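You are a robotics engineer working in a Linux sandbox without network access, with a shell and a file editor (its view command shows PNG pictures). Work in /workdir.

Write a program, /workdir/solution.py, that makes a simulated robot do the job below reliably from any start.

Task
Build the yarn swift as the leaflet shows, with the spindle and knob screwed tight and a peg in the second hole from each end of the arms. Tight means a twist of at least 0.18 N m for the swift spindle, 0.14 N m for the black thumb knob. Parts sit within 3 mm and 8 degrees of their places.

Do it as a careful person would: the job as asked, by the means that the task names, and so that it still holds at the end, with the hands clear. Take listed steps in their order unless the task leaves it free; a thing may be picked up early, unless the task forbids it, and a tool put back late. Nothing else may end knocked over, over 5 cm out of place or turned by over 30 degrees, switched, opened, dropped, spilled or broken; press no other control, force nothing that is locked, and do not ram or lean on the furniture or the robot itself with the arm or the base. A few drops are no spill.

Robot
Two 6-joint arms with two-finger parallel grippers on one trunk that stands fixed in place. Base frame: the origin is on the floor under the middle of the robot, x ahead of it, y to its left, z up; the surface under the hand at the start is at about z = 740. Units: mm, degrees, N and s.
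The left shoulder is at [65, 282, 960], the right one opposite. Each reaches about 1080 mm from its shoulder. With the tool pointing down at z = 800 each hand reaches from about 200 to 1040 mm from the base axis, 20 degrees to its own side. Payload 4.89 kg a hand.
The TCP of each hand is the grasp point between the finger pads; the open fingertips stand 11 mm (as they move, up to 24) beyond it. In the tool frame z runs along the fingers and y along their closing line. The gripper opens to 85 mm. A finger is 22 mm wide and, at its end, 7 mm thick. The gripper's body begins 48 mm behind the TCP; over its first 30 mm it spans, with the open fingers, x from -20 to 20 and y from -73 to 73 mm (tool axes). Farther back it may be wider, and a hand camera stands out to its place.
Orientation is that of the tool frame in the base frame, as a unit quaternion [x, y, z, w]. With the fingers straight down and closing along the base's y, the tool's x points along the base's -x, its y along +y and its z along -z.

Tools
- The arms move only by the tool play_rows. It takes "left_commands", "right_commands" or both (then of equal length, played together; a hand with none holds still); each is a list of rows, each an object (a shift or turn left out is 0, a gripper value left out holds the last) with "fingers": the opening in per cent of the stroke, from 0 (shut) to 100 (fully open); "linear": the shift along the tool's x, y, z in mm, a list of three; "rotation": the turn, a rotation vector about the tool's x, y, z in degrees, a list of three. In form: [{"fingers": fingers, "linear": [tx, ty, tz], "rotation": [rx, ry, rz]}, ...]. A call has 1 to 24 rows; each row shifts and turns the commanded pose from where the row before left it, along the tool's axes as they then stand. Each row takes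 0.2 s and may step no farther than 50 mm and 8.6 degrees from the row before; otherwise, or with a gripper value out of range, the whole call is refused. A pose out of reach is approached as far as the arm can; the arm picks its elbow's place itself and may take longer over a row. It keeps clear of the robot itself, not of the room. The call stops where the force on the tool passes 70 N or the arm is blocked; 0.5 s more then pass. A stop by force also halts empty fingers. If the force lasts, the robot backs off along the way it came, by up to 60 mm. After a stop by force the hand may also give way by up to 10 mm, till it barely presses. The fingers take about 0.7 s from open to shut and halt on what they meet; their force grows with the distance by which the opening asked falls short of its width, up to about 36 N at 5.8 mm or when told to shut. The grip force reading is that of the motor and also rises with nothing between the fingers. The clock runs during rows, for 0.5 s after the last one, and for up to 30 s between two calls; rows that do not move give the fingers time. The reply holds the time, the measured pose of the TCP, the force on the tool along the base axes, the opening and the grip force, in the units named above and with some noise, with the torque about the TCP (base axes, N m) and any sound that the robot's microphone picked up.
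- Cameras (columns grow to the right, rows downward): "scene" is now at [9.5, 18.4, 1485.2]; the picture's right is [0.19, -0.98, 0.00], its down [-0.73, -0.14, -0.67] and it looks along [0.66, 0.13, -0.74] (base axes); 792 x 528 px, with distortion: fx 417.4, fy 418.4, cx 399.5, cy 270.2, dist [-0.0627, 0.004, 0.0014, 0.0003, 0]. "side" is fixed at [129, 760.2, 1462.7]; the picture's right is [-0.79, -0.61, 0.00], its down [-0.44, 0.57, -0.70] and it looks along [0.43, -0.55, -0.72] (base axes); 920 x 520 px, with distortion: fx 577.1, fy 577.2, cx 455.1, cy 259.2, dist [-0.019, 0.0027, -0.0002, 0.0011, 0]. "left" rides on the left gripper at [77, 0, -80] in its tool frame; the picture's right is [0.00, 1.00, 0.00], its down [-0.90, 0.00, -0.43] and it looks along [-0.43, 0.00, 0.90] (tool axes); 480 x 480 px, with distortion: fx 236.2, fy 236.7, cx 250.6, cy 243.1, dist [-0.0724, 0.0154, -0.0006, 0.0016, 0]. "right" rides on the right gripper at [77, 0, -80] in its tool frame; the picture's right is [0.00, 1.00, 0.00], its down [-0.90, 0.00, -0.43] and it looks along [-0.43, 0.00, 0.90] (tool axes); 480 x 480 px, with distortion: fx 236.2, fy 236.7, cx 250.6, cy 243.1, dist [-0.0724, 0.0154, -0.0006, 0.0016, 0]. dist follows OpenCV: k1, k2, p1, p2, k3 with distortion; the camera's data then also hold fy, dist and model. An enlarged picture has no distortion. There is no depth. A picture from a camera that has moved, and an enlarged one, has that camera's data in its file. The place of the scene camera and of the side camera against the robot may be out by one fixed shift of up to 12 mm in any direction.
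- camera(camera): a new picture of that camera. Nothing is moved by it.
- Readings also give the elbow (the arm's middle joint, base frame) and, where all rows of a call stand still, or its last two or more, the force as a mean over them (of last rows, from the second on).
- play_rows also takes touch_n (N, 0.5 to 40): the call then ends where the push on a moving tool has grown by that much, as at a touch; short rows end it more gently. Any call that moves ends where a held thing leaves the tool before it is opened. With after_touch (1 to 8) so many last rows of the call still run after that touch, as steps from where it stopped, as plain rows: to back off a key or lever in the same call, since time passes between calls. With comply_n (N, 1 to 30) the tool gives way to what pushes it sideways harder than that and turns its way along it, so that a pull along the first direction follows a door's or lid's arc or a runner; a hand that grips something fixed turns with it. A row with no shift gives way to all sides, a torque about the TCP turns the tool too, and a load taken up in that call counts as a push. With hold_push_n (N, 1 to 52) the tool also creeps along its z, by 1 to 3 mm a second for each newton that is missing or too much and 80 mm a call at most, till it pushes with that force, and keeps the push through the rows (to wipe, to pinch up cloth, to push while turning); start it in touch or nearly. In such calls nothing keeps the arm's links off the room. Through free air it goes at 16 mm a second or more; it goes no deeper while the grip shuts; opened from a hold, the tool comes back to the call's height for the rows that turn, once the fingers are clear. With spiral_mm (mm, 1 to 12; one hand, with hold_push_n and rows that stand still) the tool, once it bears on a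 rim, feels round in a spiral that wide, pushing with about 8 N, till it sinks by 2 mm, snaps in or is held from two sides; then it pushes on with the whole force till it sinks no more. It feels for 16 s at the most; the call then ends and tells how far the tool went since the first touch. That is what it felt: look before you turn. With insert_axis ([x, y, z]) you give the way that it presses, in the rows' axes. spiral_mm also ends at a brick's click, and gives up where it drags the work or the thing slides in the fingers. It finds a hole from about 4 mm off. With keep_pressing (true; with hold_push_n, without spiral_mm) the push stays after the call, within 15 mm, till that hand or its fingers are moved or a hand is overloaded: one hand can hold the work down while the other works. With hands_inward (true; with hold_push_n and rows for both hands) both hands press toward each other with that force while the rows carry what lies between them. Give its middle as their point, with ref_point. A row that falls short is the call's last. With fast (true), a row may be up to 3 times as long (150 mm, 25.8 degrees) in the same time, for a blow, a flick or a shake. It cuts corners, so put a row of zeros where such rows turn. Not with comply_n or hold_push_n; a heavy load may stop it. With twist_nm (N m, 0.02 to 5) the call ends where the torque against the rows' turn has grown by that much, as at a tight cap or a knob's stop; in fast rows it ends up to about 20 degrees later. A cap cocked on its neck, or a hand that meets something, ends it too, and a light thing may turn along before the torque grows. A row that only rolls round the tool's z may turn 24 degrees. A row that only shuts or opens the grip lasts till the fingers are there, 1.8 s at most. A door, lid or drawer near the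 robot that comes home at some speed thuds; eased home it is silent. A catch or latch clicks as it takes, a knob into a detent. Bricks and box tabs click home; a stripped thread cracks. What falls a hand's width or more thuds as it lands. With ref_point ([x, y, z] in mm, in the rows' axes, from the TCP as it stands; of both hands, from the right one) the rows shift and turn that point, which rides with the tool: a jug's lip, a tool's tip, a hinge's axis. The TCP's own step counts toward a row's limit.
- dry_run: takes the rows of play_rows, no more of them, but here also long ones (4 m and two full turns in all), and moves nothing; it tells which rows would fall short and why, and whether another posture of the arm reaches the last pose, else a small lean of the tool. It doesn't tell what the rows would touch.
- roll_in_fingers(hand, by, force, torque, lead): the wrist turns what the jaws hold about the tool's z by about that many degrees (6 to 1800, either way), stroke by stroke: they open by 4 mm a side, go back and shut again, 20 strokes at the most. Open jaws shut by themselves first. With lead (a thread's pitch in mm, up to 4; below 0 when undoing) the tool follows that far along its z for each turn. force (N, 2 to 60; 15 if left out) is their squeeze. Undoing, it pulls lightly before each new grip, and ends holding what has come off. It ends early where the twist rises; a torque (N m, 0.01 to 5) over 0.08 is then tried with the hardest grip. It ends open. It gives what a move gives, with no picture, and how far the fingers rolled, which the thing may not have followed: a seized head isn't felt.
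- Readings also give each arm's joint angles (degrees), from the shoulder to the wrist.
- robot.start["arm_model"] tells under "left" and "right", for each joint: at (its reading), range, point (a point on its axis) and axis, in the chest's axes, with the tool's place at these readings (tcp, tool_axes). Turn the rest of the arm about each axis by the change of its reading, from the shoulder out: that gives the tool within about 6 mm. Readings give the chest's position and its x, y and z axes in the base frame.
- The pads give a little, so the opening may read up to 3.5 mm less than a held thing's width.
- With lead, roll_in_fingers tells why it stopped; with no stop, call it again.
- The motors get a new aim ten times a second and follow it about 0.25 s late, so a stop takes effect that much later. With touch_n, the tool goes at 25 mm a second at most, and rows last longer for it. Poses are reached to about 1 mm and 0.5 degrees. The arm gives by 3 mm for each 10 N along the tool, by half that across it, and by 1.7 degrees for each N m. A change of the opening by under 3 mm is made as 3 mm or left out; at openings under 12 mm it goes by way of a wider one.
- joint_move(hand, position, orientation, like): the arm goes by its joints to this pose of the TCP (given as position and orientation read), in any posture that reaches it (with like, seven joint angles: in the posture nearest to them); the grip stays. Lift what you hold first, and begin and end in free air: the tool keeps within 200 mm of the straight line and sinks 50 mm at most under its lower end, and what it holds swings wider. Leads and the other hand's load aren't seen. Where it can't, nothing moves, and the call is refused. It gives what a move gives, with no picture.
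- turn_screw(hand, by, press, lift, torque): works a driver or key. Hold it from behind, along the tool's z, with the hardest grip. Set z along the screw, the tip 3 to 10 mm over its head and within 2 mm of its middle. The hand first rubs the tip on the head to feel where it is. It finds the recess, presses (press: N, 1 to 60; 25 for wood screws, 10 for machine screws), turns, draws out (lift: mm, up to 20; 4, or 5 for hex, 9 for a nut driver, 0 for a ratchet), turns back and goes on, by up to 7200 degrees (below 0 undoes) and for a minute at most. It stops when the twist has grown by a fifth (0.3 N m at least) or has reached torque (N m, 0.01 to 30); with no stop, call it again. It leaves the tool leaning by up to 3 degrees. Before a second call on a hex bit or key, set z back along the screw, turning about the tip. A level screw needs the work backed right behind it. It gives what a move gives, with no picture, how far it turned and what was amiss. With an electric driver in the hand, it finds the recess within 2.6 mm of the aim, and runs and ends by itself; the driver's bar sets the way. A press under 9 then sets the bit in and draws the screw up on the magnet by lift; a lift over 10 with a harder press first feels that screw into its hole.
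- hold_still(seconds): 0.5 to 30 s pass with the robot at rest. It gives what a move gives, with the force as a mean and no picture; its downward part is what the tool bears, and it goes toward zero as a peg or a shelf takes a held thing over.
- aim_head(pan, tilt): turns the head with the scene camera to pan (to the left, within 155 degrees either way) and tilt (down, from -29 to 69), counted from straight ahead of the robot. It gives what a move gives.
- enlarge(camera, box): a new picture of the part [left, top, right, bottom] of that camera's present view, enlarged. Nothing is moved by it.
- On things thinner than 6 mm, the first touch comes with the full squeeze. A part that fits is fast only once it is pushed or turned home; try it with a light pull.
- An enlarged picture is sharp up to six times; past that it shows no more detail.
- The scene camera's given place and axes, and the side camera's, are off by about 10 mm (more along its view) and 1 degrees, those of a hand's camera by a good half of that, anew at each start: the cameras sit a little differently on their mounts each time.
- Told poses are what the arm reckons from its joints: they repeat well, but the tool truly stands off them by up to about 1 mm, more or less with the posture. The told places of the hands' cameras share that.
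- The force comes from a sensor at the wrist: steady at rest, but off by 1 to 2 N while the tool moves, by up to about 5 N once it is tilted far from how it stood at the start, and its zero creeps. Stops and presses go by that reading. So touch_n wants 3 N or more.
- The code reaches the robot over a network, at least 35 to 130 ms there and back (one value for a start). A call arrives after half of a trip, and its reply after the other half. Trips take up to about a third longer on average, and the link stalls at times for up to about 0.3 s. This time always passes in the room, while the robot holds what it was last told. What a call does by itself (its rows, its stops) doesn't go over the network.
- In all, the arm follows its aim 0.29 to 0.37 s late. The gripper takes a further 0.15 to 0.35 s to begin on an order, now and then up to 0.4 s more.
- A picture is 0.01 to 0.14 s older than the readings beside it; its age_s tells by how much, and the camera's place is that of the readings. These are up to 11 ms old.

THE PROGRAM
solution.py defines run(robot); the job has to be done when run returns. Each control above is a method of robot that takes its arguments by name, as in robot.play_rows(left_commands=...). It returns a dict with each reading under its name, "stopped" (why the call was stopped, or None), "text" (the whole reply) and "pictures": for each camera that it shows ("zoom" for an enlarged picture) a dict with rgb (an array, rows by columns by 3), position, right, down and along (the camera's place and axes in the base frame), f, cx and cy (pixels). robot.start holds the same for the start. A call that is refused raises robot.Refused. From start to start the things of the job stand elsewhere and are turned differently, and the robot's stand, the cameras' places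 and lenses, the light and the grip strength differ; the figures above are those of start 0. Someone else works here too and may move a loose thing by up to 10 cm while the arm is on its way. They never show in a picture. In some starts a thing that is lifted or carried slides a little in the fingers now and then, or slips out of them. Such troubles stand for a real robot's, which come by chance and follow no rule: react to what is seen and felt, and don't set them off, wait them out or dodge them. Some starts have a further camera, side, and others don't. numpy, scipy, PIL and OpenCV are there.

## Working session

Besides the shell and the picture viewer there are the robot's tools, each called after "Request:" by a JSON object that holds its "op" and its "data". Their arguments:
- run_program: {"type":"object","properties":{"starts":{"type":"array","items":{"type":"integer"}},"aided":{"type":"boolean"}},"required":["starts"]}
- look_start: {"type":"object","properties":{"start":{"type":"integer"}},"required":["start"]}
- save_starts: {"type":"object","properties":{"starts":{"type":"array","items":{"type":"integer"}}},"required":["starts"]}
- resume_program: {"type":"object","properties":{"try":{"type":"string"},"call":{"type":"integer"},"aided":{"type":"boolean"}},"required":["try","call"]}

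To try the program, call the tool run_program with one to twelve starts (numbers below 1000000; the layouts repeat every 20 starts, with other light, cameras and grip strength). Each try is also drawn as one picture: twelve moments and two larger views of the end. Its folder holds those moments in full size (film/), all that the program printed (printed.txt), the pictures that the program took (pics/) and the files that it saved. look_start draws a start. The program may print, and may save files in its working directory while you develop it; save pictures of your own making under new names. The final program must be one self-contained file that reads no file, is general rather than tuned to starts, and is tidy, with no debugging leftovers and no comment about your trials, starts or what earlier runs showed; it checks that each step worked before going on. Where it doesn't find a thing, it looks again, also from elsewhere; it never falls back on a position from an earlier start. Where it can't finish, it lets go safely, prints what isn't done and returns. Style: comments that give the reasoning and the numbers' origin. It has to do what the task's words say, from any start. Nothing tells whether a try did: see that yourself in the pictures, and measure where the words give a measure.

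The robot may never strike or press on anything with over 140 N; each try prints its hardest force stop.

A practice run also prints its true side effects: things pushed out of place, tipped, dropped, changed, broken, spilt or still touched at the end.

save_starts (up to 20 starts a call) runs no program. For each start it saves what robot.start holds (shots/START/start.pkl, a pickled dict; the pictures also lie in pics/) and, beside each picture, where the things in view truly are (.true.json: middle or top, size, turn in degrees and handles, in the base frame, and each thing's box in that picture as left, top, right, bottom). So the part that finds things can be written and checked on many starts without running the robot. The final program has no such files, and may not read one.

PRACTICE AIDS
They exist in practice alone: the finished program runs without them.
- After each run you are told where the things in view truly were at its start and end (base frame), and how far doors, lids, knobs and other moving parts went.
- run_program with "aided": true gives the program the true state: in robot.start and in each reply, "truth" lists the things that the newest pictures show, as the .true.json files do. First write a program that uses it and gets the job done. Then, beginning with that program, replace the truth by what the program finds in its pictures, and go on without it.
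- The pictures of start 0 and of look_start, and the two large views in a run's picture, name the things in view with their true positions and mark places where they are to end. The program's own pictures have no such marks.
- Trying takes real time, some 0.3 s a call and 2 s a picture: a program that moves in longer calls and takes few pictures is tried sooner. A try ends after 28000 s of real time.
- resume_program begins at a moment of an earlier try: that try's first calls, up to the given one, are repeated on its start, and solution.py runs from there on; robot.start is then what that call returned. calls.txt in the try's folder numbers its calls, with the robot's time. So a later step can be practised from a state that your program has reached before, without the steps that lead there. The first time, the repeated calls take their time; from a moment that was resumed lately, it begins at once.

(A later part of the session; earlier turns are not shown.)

```bash
cd /workdir && cat src/z_debug.py
```

```text
# ---- practice-only instrumentation
import pickle, time, traceback, sys, os
np.set_printoptions(precision=1,suppress=True,linewidth=200)
LOG=open('log.txt','w'); NOW={'t':0,'calls':0,'n':0,'k':0}; FITS=open('fits00.pkl','wb')
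def log(*a): 
    _print('%6.1f c%d'%(NOW['t'],NOW['calls']),*a,file=LOG,flush=True)
_print=print
def print(*a):
    log('>>>',*a)
    if not str(a[0]).startswith('done') or 'pegs' in a[0]: _print('%.0f'%NOW['t'],*a)
def pp(p): return '%s tilt %.1f yaw %.1f'%(p.p,p.tilt,p.yaw if p.tilt<45 else heading(p.axis))
_View=View.__init__
def _v(self,picture,mount):
    _View(self,picture,mount); self.raw={k:v for k,v in picture.items() if k!='rgb'}; self.call=NOW['calls']; self.truth=NOW.get('truth',[])
View.__init__=_v
_correct=View.correct
def _c(self,mount): _correct(self,mount); self.mount=np.array(mount)
View.correct=_c
TRUE={'notched foot':'notched','cross foot':'cross','pale arm':'pale','dark arm':'dark','spacer':'spacer','nylon ring':'ring','brass washer':'washer','thumb knob':'knob','spindle':'spindle','peg':'peg'}
def err(part,pose):
    A=NOW.get('truth',[]); get=lambda k:[t for t in A if k in t['name'].split()]
    if part in (ROD_TIP,FOOT_HOLE,PEG_HOLE):
        P=[np.array(t['centre']) for t in get('spindle' if part is ROD_TIP else 'notched')] if part is not PEG_HOLE else [t['centre']+turn(Z*t['yaw'])@X*s*128 for t in get('pale')+get('dark') for s in (1,-1)]
        return '| ERR %s'%min(((pose.p-p)[:2] for p in P),key=np.linalg.norm) if P else ''
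    h={'peg':106,'spindle':108}.get(part.name,part.height)
    c=pose.points(Z*h/2); T=get(TRUE.get(part.name,'#'))
    if not T: return ''
    t=min(T,key=lambda t:np.linalg.norm(c-t['centre']))
    return '| ERR %s tilt %s'%(c-t['centre'],t['tilt'])+('' if part.round else ' dyaw %.1f'%wrap(pose.yaw-t['yaw'],180))
def dump(**d):
    global FITS
    if FITS.tell()>25e6: NOW['k']+=1; FITS=open('fits%02d.pkl'%NOW['k'],'wb')
    pickle.dump(d,FITS); FITS.flush()
def pack(v): return (v.raw,v.mount,v.call,cv2.imencode('.jpg',v.rgb.astype(np.uint8),[1,97,cv2.IMWRITE_JPEG_SAMPLING_FACTOR,cv2.IMWRITE_JPEG_SAMPLING_FACTOR_444])[1])
_fit=fit
def fit(part,views,guess,spread,frame=None,effort=2500):
    pose,q=_fit(part,views,guess,spread,frame,effort); who=sys._getframe(1).f_code.co_name
    if who not in('spot','calibrate'):
        NOW['n']+=1
        log('  fit#%d'%NOW['n'],who,part.name,'q %.2f'%q,pp(pose),'d',pose.p-guess.p,err(part,pose))
        name=[k+e for k,v in list(globals().items()) if isinstance(v,(Bar,Round)) for e,m in (('',v),('.bare',v.bare)) if m is part] or [part.name.upper()+'.lower_end(42)']
        dump(n=NOW['n'],who=who,part=name[0],views=[pack(v) for v in views],cams=[tuple(v.camera) for v in views],guess=tuple(guess),spread=spread,frame=frame and tuple(frame),pose=tuple(pose),q=q,effort=effort,truth=views[-1].truth)
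    return pose,q
_spot=spot
def spot(part,view,level,spread,lying=False,count=4):
    r=_spot(part,view,level,spread,lying,count); log('    spot',part.name,'lying' if lying else '%.0f'%level,['%.2f@%.0f,%.0f'%(m,*middle(part,p).p[:2]) for m,p in r[:5] if m>0.15]); return r
def wrap_method(cls,name,after):
    f=getattr(cls,name)
    def g(self,*a,**k):
        r=f(self,*a,**k); after(self,r,*a,**k); return r
    setattr(cls,name,g)
def _play(h,r,rows,**o):
    if o or len(rows)<7 and rows[-1]=={}: log('      ',h.side[0],o,'STOP' if r else '','p',h.pose.p,'yaw %.1f'%yaw_of(h.pose),'F',h.force,'Tz %.2f w %.1f'%(h.torque[2],h.width))
wrap_method(Hand,'play',_play)
def _survey(b,r,h,p): NOW['n']+=1; log('  survey#%d'%NOW['n'],h.side,h.pose.p); dump(n=NOW['n'],who='survey',views=[pack(r[0])],truth=r[0].truth)
wrap_method(Bench,'survey',_survey)
wrap_method(Hand,'bring',lambda h,r,p,step,**o:log('       bring z %.1f off'%p[2],h.load.p-p,'STOP' if r else '',h.force))
wrap_method(Hand,'shut',lambda h,r:log('  shut w',h.width,h.pose.p))
wrap_method(Bench,'calibrate',lambda b,r,h,f:log('  mount',h.side,np.round(h.mount,2).tolist(),pp(r)))
wrap_method(Bench,'plan_grasp',lambda b,r,part,pose,g:log('  grasp',part.name,pp(pose),'tool yaw %.0f lean %.0f'%(yaw_of(r[0]),180-r[0].tilt),'open',r[1],'clear %.1f'%clearance(r[0],hand_boxes(r[1]),b.obstacles(but=pose))))
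wrap_method(Hand,'measure_grip',lambda h,r:log('  held',h.held.p,'axis',h.held.R[:2,2]*57.3))
wrap_method(Builder,'watch',lambda b,r,*a:log('  held',b.right.held.p,'axis',b.right.held.R[:2,2]*57.3))
wrap_method(Builder,'choose_site',lambda b,r:log('  site',r))
wrap_method(Bench,'clear_place',lambda b,r:log('  clear place',r))
class Counted:
    def __init__(s,r): s.r=r; s.start=r.start; s.Refused=r.Refused
    def __getattr__(s,n):
        def f(**k):
            r=getattr(s.r,n)(**k); NOW['calls']+=1; NOW['t']=r.get('t',NOW['t'])
            if r.get('truth'): NOW['truth']=r['truth']
            if r.get('stopped') and 'as was asked' not in r['stopped'] and 'torque grew' not in r['stopped']: log('  STOPPED',r['stopped'][:200])
            extra=[l for l in r['text'].split('\n') if n=='play_rows' and not l.startswith(('left','right','t:','chest','head','stopped'))]
            if extra: log('  TEXT',[e[:200] for e in extra])
            return r
        return f
START=int(os.getcwd().split('start')[-1]) if 'start' in os.getcwd() else -1
_run=run
def run(robot):
    t0=time.time(); c0=time.process_time()
    try: _run(Counted(robot))
    except Exception: log(traceback.format_exc()); raise
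    finally: log('real',time.time()-t0,'cpu',time.process_time()-c0)
015: peg 1.8mm off catches on chamfer (2.5 in), tilts arm 3deg with only 1N, then snaps -> other pegs ejected. Plan: precise aim + release at mouth so it drops in.
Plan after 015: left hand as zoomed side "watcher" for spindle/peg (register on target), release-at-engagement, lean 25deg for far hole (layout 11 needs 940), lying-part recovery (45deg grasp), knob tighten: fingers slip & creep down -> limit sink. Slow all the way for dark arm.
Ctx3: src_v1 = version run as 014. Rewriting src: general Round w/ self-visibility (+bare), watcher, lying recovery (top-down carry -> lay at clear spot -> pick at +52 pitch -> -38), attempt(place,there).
```

```bash
cd /workdir && sed -n 118,150p src/e_bench.py
```

```text
                self.loose[part] = likely[:4 - len(self.pegs) if part is PEG else 1]
        return view, seen

    def sift(self, part, sightings):
        """Drops faint sightings, and those of a knob that are really of a black socket."""
        sockets = self.sockets + self.loose[PEG] + self.loose[SPINDLE] if part is KNOB else []
        return [(merit, pose) for merit, pose in sightings if merit > POSSIBLE
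                and all(np.linalg.norm((middle(part, pose).p - socket.p)[:2]) > 21 for socket in sockets)]

    def spot_fallen(self, part, view):
        """Sightings of a part on its side, or on top of something else."""
        for other, pose in self.things():
            if other is not part:
                view.blank(other, pose)
        found = []
        if part in TOPPLING:
            spread = (4, 4, 8, 6, 14, 0) if part.tall else (4, 4, 4, 15, 15, 0)
            found += spot(part, view, TABLE + BOARD + part.width / 2, spread, lying=True, count=8)
        if not part.tall:
            spread = (4, 4, 14, 25, 25, 0) if part.round else (14, 8, 20, 10, 14, 4)
            for level in (25, 55, 85):
                found += spot(part, view, TABLE + level + part.height / 2, spread, count=2)
        return self.sift(part, found)

    def lookouts(self, hand, part):
        """Places to look from: where it fell, over the parts last seen, then all over.

        The camera sees from 20 degrees behind the vertical to 37 ahead, so the
        hand stands short of the farthest part.
        """
        if part in self.lost:
            yield at_height(self.lost[part], TABLE + 330)
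        known = np.array([pose.p for other in (SMALL if part.round else BARS) for pose in self.loose[other]])
```

Request:
{"op": "run_program", "data": {"starts": [3,11], "aided": true}}

```text
start 3: the program ran to its end; ended at 1827 s after 1301 calls; force stops 0; side effects: swift peg1 on the floor; picture: runs/017_start3/film.png
truly, at the start (base frame, mm): notched swift foot middle [565.0, 173.0, 752.0], turned -32.0 degrees; swift cross foot middle [531.0, 414.0, 758.0], turned 3.0 degrees; wooden spacer middle [509.0, -174.0, 757.0], turned 109.0 degrees; nylon bearing ring middle [382.0, -31.0, 750.0], turned -104.0 degrees; brass washer middle [399.0, -214.0, 750.0], turned -159.0 degrees; pale swift arm middle [524.0, 574.0, 755.0], turned 3.0 degrees; dark swift arm middle [528.0, 494.0, 755.0], turned 3.0 degrees; yarn peg middle [653.0, -41.0, 800.0], turned -86.0 degrees; yarn peg middle [658.0, -115.0, 800.0], turned -86.0 degrees; yarn peg middle [664.0, -190.0, 800.0], turned -86.0 degrees; yarn peg middle [584.0, -196.0, 800.0], turned -86.0 degrees; swift spindle middle [573.0, -47.0, 801.0], turned -86.0 degrees; black thumb knob middle [433.0, -292.0, 750.0], turned -13.0 degrees; parts board middle [544.0, -124.0, 754.0], turned -86.0 degrees; leaflet middle [869.0, 239.0, 873.0], turned -89.0 degrees; parts board middle [528.0, 494.0, 743.0], turned -87.0 degrees
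truly, at the end (base frame, mm): notched swift foot middle [527.0, 245.0, 752.0], turned -50.0 degrees; swift cross foot middle [527.0, 245.0, 752.0], turned 41.0 degrees; wooden spacer middle [527.0, 245.0, 791.0], turned 117.0 degrees; nylon bearing ring middle [527.0, 245.0, 806.0], turned -93.0 degrees; brass washer middle [527.0, 245.0, 833.0], turned 142.0 degrees; pale swift arm middle [527.0, 245.0, 820.0], turned -89.0 degrees; dark swift arm middle [527.0, 245.0, 820.0], turned 1.0 degrees; yarn peg middle [524.0, 373.0, 866.0], turned -82.0 degrees; yarn peg middle [317.0, 119.0, 9.0], turned 34.0 degrees; yarn peg middle [608.0, 12.0, 749.0], turned -80.0 degrees; yarn peg middle [596.0, 344.0, 748.0], turned 129.0 degrees; swift spindle middle [527.0, 245.0, 796.0], turned -112.0 degrees; black thumb knob middle [527.0, 245.0, 849.0], turned 108.0 degrees; parts board middle [528.0, 494.0, 743.0], turned -87.0 degrees
128 the cross foot is no longer where it was seen; starting this step again
164 the cross foot stopped 12 mm short; trying again
378 the spindle is tight at 0.37 N m
552 the dark arm stopped 33 mm short; trying again
566 the dark arm stopped 33 mm short; trying again
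579 the dark arm stopped 31 mm short; trying again
592 the dark arm stopped 32 mm short; trying again
656 the brass washer stopped 19 mm short; trying again
873 the thumb knob is tight at 0.32 N m
1030 the peg is not in its place
1186 the fingers missed the peg; starting this step again
1578 the peg is not in its place
1620 the fingers met something beside the peg; starting this step again
1651 the fingers met something beside the peg; starting this step again
1682 the fingers met something beside the peg; starting this step again
1717 the fingers met something beside the peg; starting this step again
1746 the right arm cannot reach its pose; starting this step again
1777 the right arm cannot reach its pose; starting this step again
1810 the right arm cannot reach its pose; starting this step again
1813 stopped, because the peg could not be fitted
1813 not done: set the four pegs

start 11: the program ran to its end; ended at 1456 s after 965 calls; force stops 0; side effects: none; picture: runs/017_start11/film.png
truly, at the start (base frame, mm): notched swift foot middle [726.0, 231.0, 752.0], turned -4.0 degrees; swift cross foot middle [759.0, 365.0, 757.0], turned 157.0 degrees; wooden spacer middle [596.0, -125.0, 757.0], turned -164.0 degrees; nylon bearing ring middle [592.0, -63.0, 750.0], turned -12.0 degrees; brass washer middle [593.0, -282.0, 744.0], turned 98.0 degrees; pale swift arm middle [760.0, 623.0, 753.0], turned 6.0 degrees; dark swift arm middle [745.0, 490.0, 755.0], turned 0.0 degrees; yarn peg middle [849.0, -63.0, 800.0], turned -97.0 degrees; yarn peg middle [839.0, -138.0, 800.0], turned -97.0 degrees; yarn peg middle [830.0, -212.0, 800.0], turned -97.0 degrees; yarn peg middle [751.0, -202.0, 800.0], turned -97.0 degrees; swift spindle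 middle [769.0, -53.0, 801.0], turned -97.0 degrees; black thumb knob middle [608.0, -211.0, 756.0], turned -3.0 degrees; parts board middle [725.0, -123.0, 754.0], turned -97.0 degrees; parts board middle [745.0, 490.0, 743.0], turned -90.0 degrees
truly, at the end (base frame, mm): notched swift foot middle [651.0, 144.0, 752.0], turned -75.0 degrees; swift cross foot middle [651.0, 144.0, 752.0], turned -164.0 degrees; wooden spacer middle [652.0, 144.0, 791.0], turned -171.0 degrees; nylon bearing ring middle [652.0, 144.0, 806.0], turned -55.0 degrees; brass washer middle [651.0, 144.0, 833.0], turned 39.0 degrees; pale swift arm middle [652.0, 144.0, 820.0], turned -102.0 degrees; dark swift arm middle [651.0, 144.0, 820.0], turned -12.0 degrees; yarn peg middle [818.0, 304.0, 749.0], turned -70.0 degrees; yarn peg middle [679.0, 269.0, 866.0], turned 145.0 degrees; yarn peg middle [685.0, 250.0, 749.0], turned -22.0 degrees; yarn peg middle [833.0, 40.0, 749.0], turned 141.0 degrees; swift spindle middle [651.0, 144.0, 796.0], turned -150.0 degrees; black thumb knob middle [651.0, 144.0, 849.0], turned 112.0 degrees; parts board middle [745.0, 490.0, 743.0], turned -90.0 degrees
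387 the spindle is not tight yet
486 the spindle is tight at 0.29 N m
609 the pale arm slipped out of the fingers; starting this step again
963 the thumb knob is tight at 0.25 N m
1089 the peg is not in its place
1141 the peg is not in its place
1172 the peg slipped out of the fingers; starting this step again
1257 the peg slipped out of the fingers; starting this step again
1260 the peg is not in its place
1350 the peg is not in its place
1379 the right arm cannot reach its pose; starting this step again
1409 the right arm cannot reach its pose; starting this step again
1440 the right arm cannot reach its pose; starting this step again
1442 stopped, because the peg could not be fitted
1442 not done: set the four pegs
```

```bash
cd /workdir; tail -1 runs/017_start3/log.txt; awk '$1>120 && $1<260' runs/017_start3/log.txt | cut -c1-190 | grep -v "   spot"
```

```text
1827.3 c1301 real 1703.6642289161682 cpu 124.497555038
 124.4 c91   fit#13 inspect cross foot q 0.78 [531.2 413.4 748.8] tilt 0.8 yaw 2.0 d [1.4 1.5 3.5] | ERR [ 0.3 -0.7  2.8] tilt 0 dyaw -1.0
 124.4 c91   grasp cross foot [531.3 413.1 746. ] tilt 0.0 yaw 2.0 tool yaw 2 lean 0 open 52 clear 23.5
 127.7 c94   fit#14 pick cross foot q 0.14 [530.7 415.  746. ] tilt 0.0 yaw 3.8 d [-0.7  1.8  0. ] | ERR [-16.3 -25.    0. ] tilt 0 dyaw 0.8
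 127.7 c94 >>> the cross foot is no longer where it was seen; starting this step again
 134.8 c99   survey#15 left [ 526.8  491.7 1139.6]
 139.5 c103   fit#16 inspect cross foot q 0.79 [547.6 439.3 748.2] tilt 0.8 yaw 2.5 d [1.4 1.6 3. ] | ERR [ 0.6 -0.8  2.2] tilt 0 dyaw -0.5
 139.5 c103   grasp cross foot [547.7 439.  746. ] tilt 0.0 yaw 2.5 tool yaw 3 lean 0 open 45.0 clear 1.6
 142.7 c106   fit#17 pick cross foot q 0.65 [548.4 439.5 746. ] tilt 0.0 yaw 2.3 d [0.7 0.5 0. ] | ERR [ 1.4 -0.5  0. ] tilt 0 dyaw -0.7
 147.6 c110        l {'touch_n': 6}  p [584.3 440.7 779.6] yaw 2.7 F [ 0.2 -0.4  0.3] Tz 0.02 w 45.1
 149.3 c111        l {'touch_n': 6}  p [584.6 441.5 772.7] yaw 2.2 F [-0.2  0.4  0.5] Tz 0.01 w 45.1
 150.8 c112   shut w 40.0 [584.6 441.6 772.9]
 154.7 c115   fit#18 measure_grip cross foot q 0.68 [474.2 220.2 791.1] tilt 0.2 yaw 44.9 d [-0.4 -0.3  2.6] | ERR [1.2 0.2 2.1] tilt 0 dyaw -0.1
 154.7 c115   held [36.7 -0.7 24.5] axis [-0.  -0.1]
 154.7 c116   fit#19 check notched foot q 0.54 [515.3 181.9 740. ] tilt 0.0 yaw -44.8 d [ 0.9 -0.1  0. ] | ERR [ 1.3 -0.1  0. ] tilt 0 dyaw -0.8
 157.4 c118        bring z 774.0 off [ 0.3  0.4 -0.2]  [ 0.2 -0.4 -0.2]
 158.3 c119        bring z 771.0 off [-0.4  0.1 -0.2]  [ 0.1 -0.1 -0.8]
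 159.2 c120        bring z 769.0 off [-0.1  0.1  0.2]  [-0.5  0.3 -0.9]
 161.9 c121        l {'touch_n': 5}  p [540.4 208.7 782.5] yaw 45.5 F [-0.6 -0.2 -0.7] Tz 0.00 w 40.0
 161.9 c121        bring z 758.0 off [-0.1  0.   0.1]  [-0.6 -0.2 -0.7]
 164.0 c122        l {'touch_n': 5} STOP p [540.  208.8 776.8] yaw 45.5 F [-0.4 -0.1 -0.8] Tz -0.01 w 40.0
 164.0 c122        bring z 744.0 off [-0.5  0.1  8.4] STOP [-0.4 -0.1 -0.8]
 164.0 c122 >>> the cross foot stopped 12 mm short; trying again
 166.5 c123        bring z 778.0 off [0.8 0.2 0.7]  [ 0.   0.1 -1.2]
 167.6 c125   fit#20 measure_grip cross foot q 0.66 [476.2 219.9 789.2] tilt 0.8 yaw 45.3 d [ 0.1 -0.2  0. ] | ERR [ 1.3 -0.1  2.2] tilt 0 dyaw -0.7
 167.6 c125   held [36.8 -0.8 24.5] axis [ 0.  -0.5]
 167.6 c126   fit#21 check notched foot q 0.55 [515.9 181.6 740. ] tilt 0.0 yaw -44.9 d [ 0.6 -0.3  0. ] | ERR [ 1.9 -0.4  0. ] tilt 0 dyaw -0.9
 170.3 c128        bring z 774.0 off [ 0.5  0.  -0.7]  [-0.5 -0.2 -0.9]
 171.2 c129        bring z 771.0 off [-0.6 -0.3 -0.1]  [-0.3  0.4 -0.1]
 172.1 c130        bring z 769.0 off [0.8 0.2 0.3]  [-0.4  0.1 -0.8]
 174.8 c131        l {'touch_n': 5}  p [539.5 208.2 782.6] yaw 45.4 F [ 0.3 -0.5 -1. ] Tz 0.01 w 40.0
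 174.8 c131        bring z 758.0 off [-1.4 -0.3  0.1]  [ 0.3 -0.5 -1. ]
 177.9 c132        l {'touch_n': 5}  p [541.6 209.  768.2] yaw 45.5 F [ 0.5 -0.2 -0.4] Tz 0.01 w 40.0
 177.9 c132        bring z 744.0 off [ 0.7  0.4 -0.3]  [ 0.5 -0.2 -0.4]
 179.7 c133        l {'touch_n': 5} STOP p [541.2 208.9 766.9] yaw 45.4 F [-0.3  0.2 -0.7] Tz -0.01 w 40.0
 179.7 c133        bring z 740.0 off [0.1 0.3 2.5] STOP [-0.3  0.2 -0.7]
 186.1 c139   fit#22 is_seated cross foot q 0.74 [515.9 181.5 742.2] tilt 0.4 yaw 45.1 d [ 0.1 -0.2 -0.8] | ERR [ 1.  -0.6  2.2] tilt 0 dyaw -0.9
 186.1 c139 >>> done: fit the cross foot
 195.6 c143   survey#23 right [ 556.4 -151.6 1069.9]
 200.2 c147   fit#24 inspect spindle q 0.52 [573.3 -46.8 746.3] tilt 0.0 yaw 0.0 d [ 0.8  0.8 -0.7] | ERR [ 0.3  0.2 -0.7] tilt 0
 200.2 c147   grasp spindle [573.3 -46.8 747. ] tilt 0.0 yaw 0.0 tool yaw -0 lean 0 open 26 clear 44.1
 204.6 c150   fit#25 pick spindle q 0.68 [572.9 -47.3 747. ] tilt 0.0 yaw 0.0 d [-0.4 -0.5  0. ] | ERR [-0.1 -0.3  0. ] tilt 0
 211.1 c154        r {'touch_n': 6}  p [572.9 -46.5 827.6] yaw 0.0 F [0.3 0.2 0.9] Tz 0.00 w 25.9
 212.8 c155        r {'touch_n': 6}  p [573.1 -47.4 820.7] yaw -0.0 F [0.3 0.1 0.6] Tz 0.01 w 25.9
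 214.3 c156   shut w 7.9 [573.3 -48.3 821. ]
 218.1 c159   fit#26 measure_grip spindle q 0.43 [512.9 181.7 790.7] tilt 1.9 yaw 0.0 d [-2.1 -0.3  2.4] | ERR [-0.8 -0.5  1.6] tilt 0
 218.1 c159   held [ 2.5  0.2 71.6] axis [-1.4 -1. ]
 218.1 c160   fit#27 aim foot's hole q 0.77 [514.7 181.7 764. ] tilt 0.0 yaw 0.0 d [-1.2  0.2  0. ] | ERR [-0.3 -0.3]
 218.1 c161   fit#28 watch foot's hole q 0.75 [514.6 182.3 763. ] tilt 0.0 yaw 0.0 d [-0.1  0.6 -1. ] | ERR [-0.4  0.3]
 218.1 c161   fit#29 watch spindle q 0.56 [514.4 181.7 790.2] tilt 1.3 yaw 0.0 d [ 1.4  0.  -0.4] | ERR [-0.9 -0.5  1.2] tilt 0
 218.1 c161   held [ 1.   0.2 72.1] axis [ 0.3 -1. ]
 220.9 c163        bring z 775.0 off [-0.3 -0.2  0.7]  [ 0.2  0.2 -0.1]
 221.9 c164        bring z 772.0 off [-0.2 -0.4 -0.9]  [ 0.2 -0.1  0.1]
 222.8 c165        bring z 769.0 off [-0.5  0.5  0.5]  [0.2 0.1 0. ]
 223.7 c166        bring z 767.0 off [ 0.9 -0.3  0. ]  [0. 0. 0.]
 224.6 c167        bring z 765.5 off [-0.6  0.4  0. ]  [-0.1  0.1 -0.1]
 226.7 c168        r {'touch_n': 4}  p [515.9 182.8 829.4] yaw -0.0 F [-0.1 -0.1 -0.1] Tz 0.00 w 7.9
 226.7 c168        bring z 758.0 off [-0.1  0.3 -0.7]  [-0.1 -0.1 -0.1]
 227.8 c169        r {'touch_n': 4}  p [516.2 181.8 823.8] yaw -0.0 F [-0.1  0.4 -0.2] Tz 0.01 w 7.9
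 227.8 c169        bring z 751.0 off [ 0.2 -0.7  0.7]  [-0.1  0.4 -0.2]
 229.5 c170        r {'touch_n': 4} STOP p [516.  182.3 822.1] yaw -0.0 F [ 0.1 -1.3  0.6] Tz 0.01 w 7.9
 229.5 c170        bring z 747.0 off [-0. -0.  3.] STOP [ 0.1 -1.3  0.6]
 233.2 c171        r {'twist_nm': 0.3}  p [515.4 180.1 821.5] yaw -120.1 F [-0.2 -0.7  3.3] Tz 0.03 w 7.9
 242.3 c180   fit#30 is_seated spindle q 0.54 [515.6 180.5 747.3] tilt 0.0 yaw 0.0 d [-0.3 -1.  -3.2] | ERR [ 0.6 -0.5 -0.7] tilt 0
 250.4 c183        r {'touch_n': 6}  p [516.4 180.2 821.6] yaw -0.1 F [0.2 0.1 0.6] Tz 0.00 w 28.3
 258.9 c186        r {'twist_nm': 0.07}  p [515.1 180.7 821. ] yaw -119.9 F [0.2 0.  0.4] Tz 0.02 w 7.9
```

View /workdir/runs/017_start3/film.png

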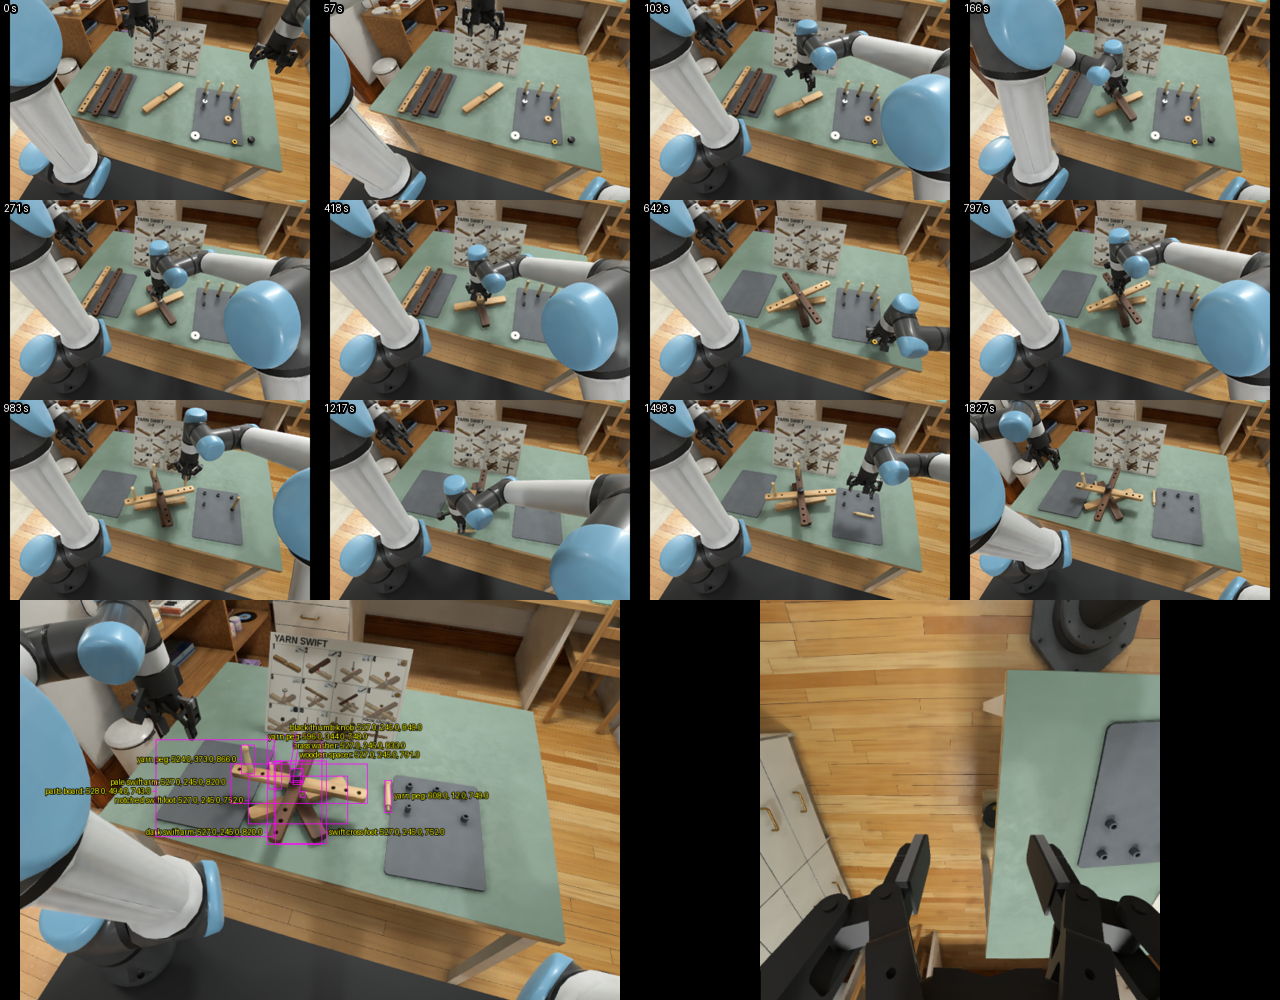

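```bash
cd /workdir && awk '$1>258 && $1<400' runs/017_start3/log.txt | cut -c1-170 | grep -v "   spot"
```

```text
 258.9 c186        r {'twist_nm': 0.07}  p [515.1 180.7 821. ] yaw -119.9 F [0.2 0.  0.4] Tz 0.02 w 7.9
 270.6 c190        r {'twist_nm': 0.07}  p [516.3 180.2 819.5] yaw -119.7 F [ 0.6 -0.4  0.5] Tz 0.04 w 7.6
 281.4 c194        r {'twist_nm': 0.07}  p [515.6 181.2 818.5] yaw -120.0 F [-0.7  0.1  0. ] Tz 0.04 w 7.9
 291.9 c198        r {'twist_nm': 0.07}  p [516.2 180.  818.9] yaw -120.3 F [2.7 1.  3.1] Tz 0.04 w 7.9
 302.7 c202        r {'twist_nm': 0.07}  p [515.  181.  817.6] yaw -120.1 F [-1.1  0.   0.8] Tz 0.03 w 7.9
 313.7 c206        r {'twist_nm': 0.07}  p [516.8 179.9 816.8] yaw -120.3 F [ 2.7 -1.1  3.4] Tz 0.03 w 7.9
 324.1 c210        r {'twist_nm': 0.07}  p [515.4 180.3 816.2] yaw -120.1 F [-0.7  0.1  0.3] Tz 0.04 w 7.9
 333.6 c214        r {'twist_nm': 0.07} STOP p [515.8 180.1 815.8] yaw -48.8 F [0.5 0.9 0.4] Tz -0.08 w 7.6
 339.9 c220   fit#31 check spindle q 0.73 [516.3 179.3 742. ] tilt 0.0 yaw 0.0 d [ 0.6 -1.2  0. ] | ERR [ 0.3 -0.7  0. ] tilt 0
 351.7 c226        r {'touch_n': 6}  p [515.6 172.1 794.2] yaw 89.6 F [ 0.2 -1.2  1.6] Tz 0.03 w 41.5
 353.0 c227        r {}  p [515.5 172.1 794.2] yaw 89.6 F [ 0.4 -0.9  1.5] Tz 0.04 w 41.5
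 354.3 c228        r {}  p [515.5 172.1 794.2] yaw 89.6 F [ 0.3 -1.2  1.7] Tz 0.04 w 41.5
 355.6 c229        r {}  p [515.5 172.1 794.2] yaw 89.6 F [ 0.2 -1.   1.7] Tz 0.03 w 41.5
 356.9 c230        r {}  p [515.5 172.1 794.2] yaw 89.6 F [ 0.3 -1.   1.7] Tz 0.04 w 41.5
 358.4 c231   shut w 25.6 [515.6 172.1 794.3]
 359.9 c232        r {}  p [515.6 172.  794.3] yaw 89.7 F [-1.4 -2.3  6.2] Tz 0.03 w 25.6
 361.4 c233        r {}  p [515.6 172.1 794.3] yaw 89.7 F [-0.3 -3.9  9.7] Tz 0.03 w 25.6
 363.1 c234        r {}  p [514.7 172.3 794.2] yaw 83.7 F [-0.5 -5.9 10.7] Tz 0.32 w 25.6
 364.8 c235        r {}  p [514.4 172.4 794.2] yaw 81.1 F [-0.8 -6.  12.1] Tz 0.38 w 25.6
 366.6 c236        r {}  p [514.3 172.6 794.2] yaw 78.3 F [-1.9 -3.6 11.2] Tz 0.41 w 25.6
 368.3 c237        r {}  p [514.  172.8 794.2] yaw 75.6 F [-0.6 -2.8 11.2] Tz 0.43 w 25.6
 378.4 c246   fit#32 is_seated spindle q 0.42 [516.4 180.2 741.8] tilt 0.0 yaw 0.0 d [ 0.2  1.  -3.2] | ERR [ 0.4  0.2 -0.2] tilt 0
 378.4 c246 >>> the spindle is tight at 0.37 N m
 378.4 c246 >>> done: screw in the spindle
 384.4 c250   survey#33 right [ 559.3 -162.  1069.6]
 389.1 c254   fit#34 inspect spacer q 0.80 [ 509.7 -174.3  745.9] tilt 0.4 yaw -0.0 d [0.3 0.7 2.3] | ERR [ 0.8 -0.3 -0.1] tilt 0
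 389.1 c254   grasp spacer [ 509.9 -174.3  746. ] tilt 0.0 yaw -0.0 tool yaw -0 lean 0 open 50 clear 16.2
 392.3 c257   fit#35 pick spacer q 0.82 [ 509.9 -174.4  746. ] tilt 0.0 yaw -0.0 d [-0.  -0.1  0. ] | ERR [ 0.9 -0.4  0. ] tilt 0
 395.2 c259        r {'touch_n': 6}  p [ 510.1 -175.2  782. ] yaw -0.3 F [0.3 0.1 0.7] Tz 0.01 w 49.6
 396.9 c260        r {'touch_n': 6}  p [ 509.8 -174.3  774.9] yaw 0.2 F [0.4 0.  0.6] Tz 0.03 w 49.6
 399.1 c261   shut w 34.0 [ 509.8 -174.1  775.1]
```

```bash
cd /workdir && awk '$1>480 && $1<690' runs/017_start3/log.txt | cut -c1-170 | grep -v "   spot" | grep -v "touch_n"
```

```text
 481.3 c324   fit#48 inspect pale arm q 0.78 [524.  573.3 748.8] tilt 1.2 yaw 2.0 d [0.9 0.6 1.9] | ERR [ 0.1 -0.9  2.8] tilt 0 dyaw -1.0
 481.3 c324   grasp pale arm [524.1 573.  746. ] tilt 0.0 yaw 2.0 tool yaw 2 lean 0 open 46 clear 26.9
 484.8 c327   fit#49 pick pale arm q 0.56 [525.9 573.2 746. ] tilt 0.0 yaw 2.0 d [1.8 0.2 0. ] | ERR [ 1.9 -0.8  0. ] tilt 0 dyaw -1.0
 491.0 c331   shut w 34.0 [561.8 574.5 771.7]
 496.0 c334   fit#50 measure_grip pale arm q 0.63 [554.4 219.3 876.8] tilt 0.2 yaw -44.7 d [-1.2  0.4  2.8] | ERR [ 0.4 -0.7  2.8] tilt 0 dyaw -0.7
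 496.0 c334   held [37.  -0.6 23. ] axis [-0.   0.1]
 496.0 c335   fit#51 check nylon ring q 0.38 [514.9 179.4 802. ] tilt 0.0 yaw 0.0 d [-0.9 -0.3  0. ] | ERR [-0.1 -0.6  0.5] tilt 0
 496.0 c336   fit#52 aim rod's tip q 0.66 [515.9 179.  850. ] tilt 0.0 yaw -44.9 d [ 1.  -0.4  0. ] | ERR [-0.1 -1. ]
 498.9 c338        bring z 860.0 off [-0.4  0.6  0.4]  [-0.6 -0.7 -1.4]
 499.8 c339        bring z 857.0 off [ 0.9 -0.3  0.1]  [-1.1 -0.1 -1.7]
 500.7 c340        bring z 855.0 off [-0.1 -0.4  0. ]  [-0.8 -0.2 -1.4]
 503.4 c341        bring z 844.0 off [ 0.2 -0.2  0. ]  [-1.  -0.3 -1.3]
 509.8 c343        bring z 815.0 off [-0.3 -0.1 -1.3]  [-0.7 -0.2 -1. ]
 511.3 c344        bring z 811.0 off [-0.3 -0.2  2.6] STOP [-0.6 -0.3  0.7]
 516.5 c350   fit#53 is_seated pale arm q 0.49 [515.5 179.6 813.7] tilt 0.2 yaw -45.3 d [ 0.6  0.1 -0.3] | ERR [-0.5 -0.5  2.7] tilt 0 dyaw -0.3
 516.5 c350 >>> done: slide on the pale arm
 522.3 c354   survey#54 left [ 525.5  492.5 1141.1]
 526.2 c358   fit#55 inspect dark arm q 0.76 [528.1 493.4 748.2] tilt 1.3 yaw 2.0 d [1.2 0.5 1.3] | ERR [ 0.2 -0.8  2.2] tilt 0 dyaw -1.0
 526.2 c358   grasp dark arm [528.2 493.  746. ] tilt 0.0 yaw 2.0 tool yaw 2 lean 0 open 46 clear 122.5
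 529.7 c361   fit#56 pick dark arm q 0.67 [530.6 493.3 746. ] tilt 0.0 yaw 2.0 d [2.4 0.3 0. ] | ERR [ 2.6 -0.7  0. ] tilt 0 dyaw -1.0
 538.4 c367   shut w 34.0 [567.  494.8 771. ]
 543.8 c371   fit#57 measure_grip dark arm q 0.53 [476.6 218.3 876.1] tilt 0.5 yaw 44.3 d [ 0.2 -0.6  2.2] | ERR [2.7 1.3 2.1] tilt 0 dyaw -0.7
 543.8 c371   held [36.9 -0.7 22.6] axis [-0.9  0. ]
 543.8 c372   fit#58 check pale arm q 0.42 [515.8 180.9 811. ] tilt 0.0 yaw -45.1 d [0.3 1.4 0. ] | ERR [-0.2  0.9  0. ] tilt 0 dyaw -0.1
 543.8 c373   fit#59 aim rod's tip q 0.69 [517.4 179.6 850. ] tilt 0.0 yaw 44.9 d [ 1.6 -1.3  0. ] | ERR [ 1.4 -0.4]
 546.6 c375        bring z 860.0 off [-0.8  0.8  0.1]  [-0.7 -0.7 -0.7]
 547.6 c376        bring z 857.0 off [ 0.8 -0.2  0.7]  [-0.2 -0.2 -1.1]
 548.5 c377        bring z 855.0 off [-0.3  0.4 -0.3]  [-0.1 -1.2 -0.7]
 551.0 c378        bring z 844.0 off [ 0.6 -0.4  0. ]  [-0.4 -0.6 -1.2]
 552.5 c379        bring z 815.0 off [ 0.3 -0.4 28.6] STOP [-0.7 -0.6 -0.8]
 552.5 c379 >>> the dark arm stopped 33 mm short; trying again
 554.6 c380        bring z 864.0 off [-0.2  0.2 -0.4]  [-0.1 -0.5 -1.3]
 556.6 c383   fit#60 measure_grip dark arm q 0.51 [477.3 219.8 875. ] tilt 0.2 yaw 44.8 d [-0.3 -0.1  0.2] | ERR [2.2 1.8 2. ] tilt 1 dyaw -0.2
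 556.6 c383   held [37.2 -0.6 22.3] axis [-1.   0.5]
 556.6 c384   fit#61 check pale arm q 0.42 [515.7 180.8 811. ] tilt 0.0 yaw -45.1 d [-0.1 -0.2  0. ] | ERR [-0.3  0.8  0. ] tilt 0 dyaw -0.1
 556.6 c385   fit#62 aim rod's tip q 0.69 [517.6 179.7 850. ] tilt 0.0 yaw 44.9 d [ 1.9 -1.   0. ] | ERR [ 1.6 -0.3]
 559.5 c387        bring z 860.0 off [ 0.2  0.2 -0.1]  [-0.6 -0.9 -1.5]
 560.4 c388        bring z 857.0 off [0.1 0.1 0.5]  [-0.7 -0.6 -1. ]
 561.3 c389        bring z 855.0 off [0.3 0.3 0. ]  [-0.3 -0.5 -1.1]
 564.0 c390        bring z 844.0 off [-0.3 -0.   0.1]  [-0.2 -0.1 -0.1]
 565.5 c391        bring z 815.0 off [-0.2 -1.1 28.7] STOP [-0.6  0.5  0.2]
 565.5 c391 >>> the dark arm stopped 33 mm short; trying again
 567.6 c392        bring z 864.0 off [-0.3  0.4 -0.2]  [-0.2  0.1 -1.3]
 569.6 c395   fit#63 measure_grip dark arm q 0.52 [476.7 218.2 875.6] tilt 0.2 yaw 45.2 d [-0.1 -0.4 -0. ] | ERR [1.6 1.3 2.6] tilt 1 dyaw -0.8
 569.6 c395   held [37.5 -0.8 22.4] axis [-1.   0.5]
 569.6 c396   fit#64 check pale arm q 0.42 [515.6 180.8 811. ] tilt 0.0 yaw -45.0 d [-0.1  0.1  0. ] | ERR [-0.4  0.8  0. ] tilt 0 dyaw -0.0
 569.6 c397   fit#65 aim rod's tip q 0.70 [517.4 179.4 850. ] tilt 0.0 yaw 45.0 d [ 1.8 -1.4  0. ] | ERR [ 1.4 -0.6]
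 572.5 c399        bring z 860.0 off [0.2 0.5 0.1]  [-0.2 -0.8 -1. ]
 573.4 c400        bring z 857.0 off [ 0.5 -0.4 -0.4]  [-0.1  0.  -0.6]
 574.3 c401        bring z 855.0 off [-0.9  0.3  0.2]  [-0.4 -1.1 -1.7]
 577.0 c402        bring z 844.0 off [-0.2 -0.5  0.3]  [ 0.1 -0.2 -1. ]
 578.6 c403        bring z 815.0 off [-0.4 -0.2 27.2] STOP [-0.6  0.2 -2.2]
 578.6 c403 >>> the dark arm stopped 31 mm short; trying again
 580.9 c404        bring z 864.0 off [ 1. -0.  0.]  [-0.4 -0.8 -1.9]
 583.0 c407   fit#66 measure_grip dark arm q 0.59 [476.3 218.9 874.5] tilt 0.6 yaw 44.9 d [-1.1 -1.  -0.3] | ERR [ 1.2 -0.2  1.5] tilt 1 dyaw -0.1
 583.0 c407   held [39.  -0.7 22.7] axis [-0.6  0.5]
 583.0 c408   fit#67 check pale arm q 0.42 [515.7 180.9 811. ] tilt 0.0 yaw -45.0 d [0.1 0.1 0. ] | ERR [-0.3  0.9  0. ] tilt 0 dyaw -0.0
 583.0 c409   fit#68 aim rod's tip q 0.69 [517.1 179.7 850. ] tilt 0.0 yaw 45.0 d [ 1.4 -1.2  0. ] | ERR [ 1.1 -0.3]
 586.0 c411        bring z 860.0 off [-1.1  0.9 -0.5]  [ 0.3 -0.2 -1.7]
 587.0 c412        bring z 857.0 off [0.4 0.1 0.3]  [-0.7 -0.1 -1.3]
 587.9 c413        bring z 855.0 off [ 0.3  0.1 -0.4]  [-0.8 -0.8 -0.9]
 590.4 c414        bring z 844.0 off [ 0.   0.1 -0.2]  [-0.7 -0.6 -0.7]
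 591.9 c415        bring z 815.0 off [-0.1 -0.1 28.4] STOP [0.4 0.  1. ]
 591.9 c415 >>> the dark arm stopped 32 mm short; trying again
 594.0 c416        bring z 864.0 off [ 0.2 -0.5 -0.6]  [-0.2 -0.3 -1.5]
 596.1 c419   fit#69 measure_grip dark arm q 0.59 [476.9 219.1 875.2] tilt 0.1 yaw 45.1 d [ 0.1 -0.3  0.4] | ERR [0.9 0.1 2.2] tilt 1 dyaw -0.9
 596.1 c419   held [39.1 -1.1 22.3] axis [-0.7  0.6]
 596.1 c420   fit#70 check pale arm q 0.43 [515.9 180.9 811. ] tilt 0.0 yaw -45.0 d [0.2 0.  0. ] | ERR [-0.1  0.9  0. ] tilt 0 dyaw 0.0
 596.1 c421   fit#71 aim rod's tip q 0.68 [517.5 179.8 850. ] tilt 0.0 yaw 45.0 d [ 1.5 -1.1  0. ] | ERR [ 1.5 -0.2]
 599.4 c423        bring z 860.0 off [-0.1 -0.2 -0.3]  [-1.  -0.2 -1.1]
 600.3 c424        bring z 857.0 off [ 0.1 -0.   0.4]  [-0.9 -0.9 -0.2]
 601.2 c425        bring z 855.0 off [-0.3  1.1 -0.1]  [-0.5 -0.8 -1. ]
 604.0 c426        bring z 844.0 off [-0.2 -1.  -0.3]  [-0.3 -0.7 -1.2]
 609.5 c427        bring z 815.0 off [ 0.2 -0.8 -0.4]  [-0.6  0.2 -0.4]
 611.3 c428        bring z 811.0 off [ 0.2 -0.2  2.3] STOP [-0.5 -0.1  0.5]
 617.3 c434   fit#72 is_seated dark arm q 0.44 [516.7 181.  813.3] tilt 2.2 yaw 45.1 d [ 0.8  0.1 -0.7] | ERR [ 1.  -0.2  2.3] tilt 0 dyaw -0.9
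 617.3 c434 >>> done: fit the dark arm
 627.6 c438   survey#73 right [ 559.5 -165.7 1069.6]
 632.2 c442   fit#74 inspect brass washer q 0.69 [ 399.7 -213.9  745.7] tilt 0.3 yaw -0.1 d [1.4 1.2 3.5] | ERR [0.6 0.1 0.2] tilt 0
 632.2 c442   grasp brass washer [ 399.6 -213.9  746. ] tilt 0.0 yaw -0.1 tool yaw -0 lean 0 open 40 clear 28.3
 635.9 c445   fit#75 pick brass washer q 0.65 [ 399.1 -214.   746. ] tilt 0.0 yaw -0.1 d [-0.5 -0.1  0. ] | ERR [ 0.1 -0.   0.5] tilt 0
 643.6 c451   shut w 24.0 [ 398.9 -213.6  771.5]
 648.8 c454   fit#76 measure_grip brass washer q 0.59 [561.9 181.7 873.7] tilt 1.0 yaw -0.1 d [ 0.9  0.4 -0.8] | ERR [ 0.8 -0.3 -0.8] tilt 0
 648.8 c454   held [-1.1 -0.  26.3] axis [1.  0.2]
 648.8 c455   fit#77 check dark arm q 0.56 [514.8 179.3 811. ] tilt 0.0 yaw 45.6 d [-1.9 -1.7  0. ] | ERR [-1.2 -1.7  0. ] tilt 0 dyaw -0.4
 648.8 c456   fit#78 aim rod's tip q 0.49 [516.  179.7 850. ] tilt 0.0 yaw 0.0 d [1.2 0.4 0. ] | ERR [ 0.  -0.3]
 651.7 c458        bring z 860.0 off [-0.3  0.7  0.5]  [ 0.3 -0.3  0. ]
 652.6 c459        bring z 857.0 off [ 0.4 -0.3 -0.2]  [0.1 0.  0.5]
 653.6 c460        bring z 855.0 off [ 0.1 -0.3  0.4]  [ 0.1 -0.1  0.1]
 656.3 c461        bring z 844.0 off [0.3 0.5 4.4] STOP [1.2 0.  0.5]
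 656.3 c461 >>> the brass washer stopped 19 mm short; trying again
 658.2 c462        bring z 864.0 off [-0.  -0.4 -0.7]  [ 0.3  0.1 -0.4]
 659.3 c464   fit#79 measure_grip brass washer q 0.59 [559.9 178.9 875.7] tilt 0.8 yaw -0.1 d [ 0.5  0.  -0.6] | ERR [ 0.9 -0.1 -1.8] tilt 1
 659.3 c464   held [-1.6 -0.  26.9] axis [ 1.5 -0.1]
 659.3 c465   fit#80 check dark arm q 0.56 [515.  179.5 811. ] tilt 0.0 yaw 45.6 d [0.2 0.2 0. ] | ERR [-1.  -1.5  0. ] tilt 0 dyaw -0.4
 659.3 c466   fit#81 aim rod's tip q 0.53 [516.2 179.9 850. ] tilt 0.0 yaw 0.0 d [1.2 0.4 0. ] | ERR [ 0.2 -0.1]
 662.2 c468        bring z 860.0 off [-0.1  0.   0.5]  [0.  0.2 0. ]
 663.1 c469        bring z 857.0 off [-0.2  0.  -0.5]  [0.4 0.1 0.2]
 664.0 c470        bring z 855.0 off [-0.1  0.   0.3]  [-0.1  0.1  0.2]
 666.7 c471        bring z 844.0 off [ 0.2 -0.3  0.2]  [ 0.2 -0.1  0. ]
 668.0 c472        bring z 833.0 off [0.2 0.1 0.4]  [0.9 0.9 0.5]
 669.7 c473        bring z 829.0 off [ 0.3  0.1 -0.7]  [ 0.2 -0.2  0. ]
 675.9 c480   fit#82 is_seated brass washer q 0.62 [515.5 179.7 828.4] tilt 0.0 yaw 0.0 d [ 0.5  0.2 -3.6] | ERR [ 0.5 -0.3 -0.1] tilt 0
 675.9 c480 >>> done: slide on the washer
 681.2 c484   survey#83 right [ 557.8 -167.5 1070.2]
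 685.5 c488   fit#84 inspect thumb knob q 0.63 [ 432.9 -292.1  739.4] tilt 0.6 yaw -0.0 d [-0.2  0.1 -3.1] | ERR [ 0.  -0.1 -0.6] tilt 0
 685.5 c488   grasp thumb knob [ 433.1 -292.2  740. ] tilt 0.0 yaw -0.0 tool yaw -0 lean 0 open 46 clear 89.8
 689.0 c491   fit#85 pick thumb knob q 0.66 [ 432.1 -292.   740. ] tilt 0.0 yaw -0.0 d [-0.9  0.2  0. ] | ERR [-0.9  0.   0. ] tilt 0
```

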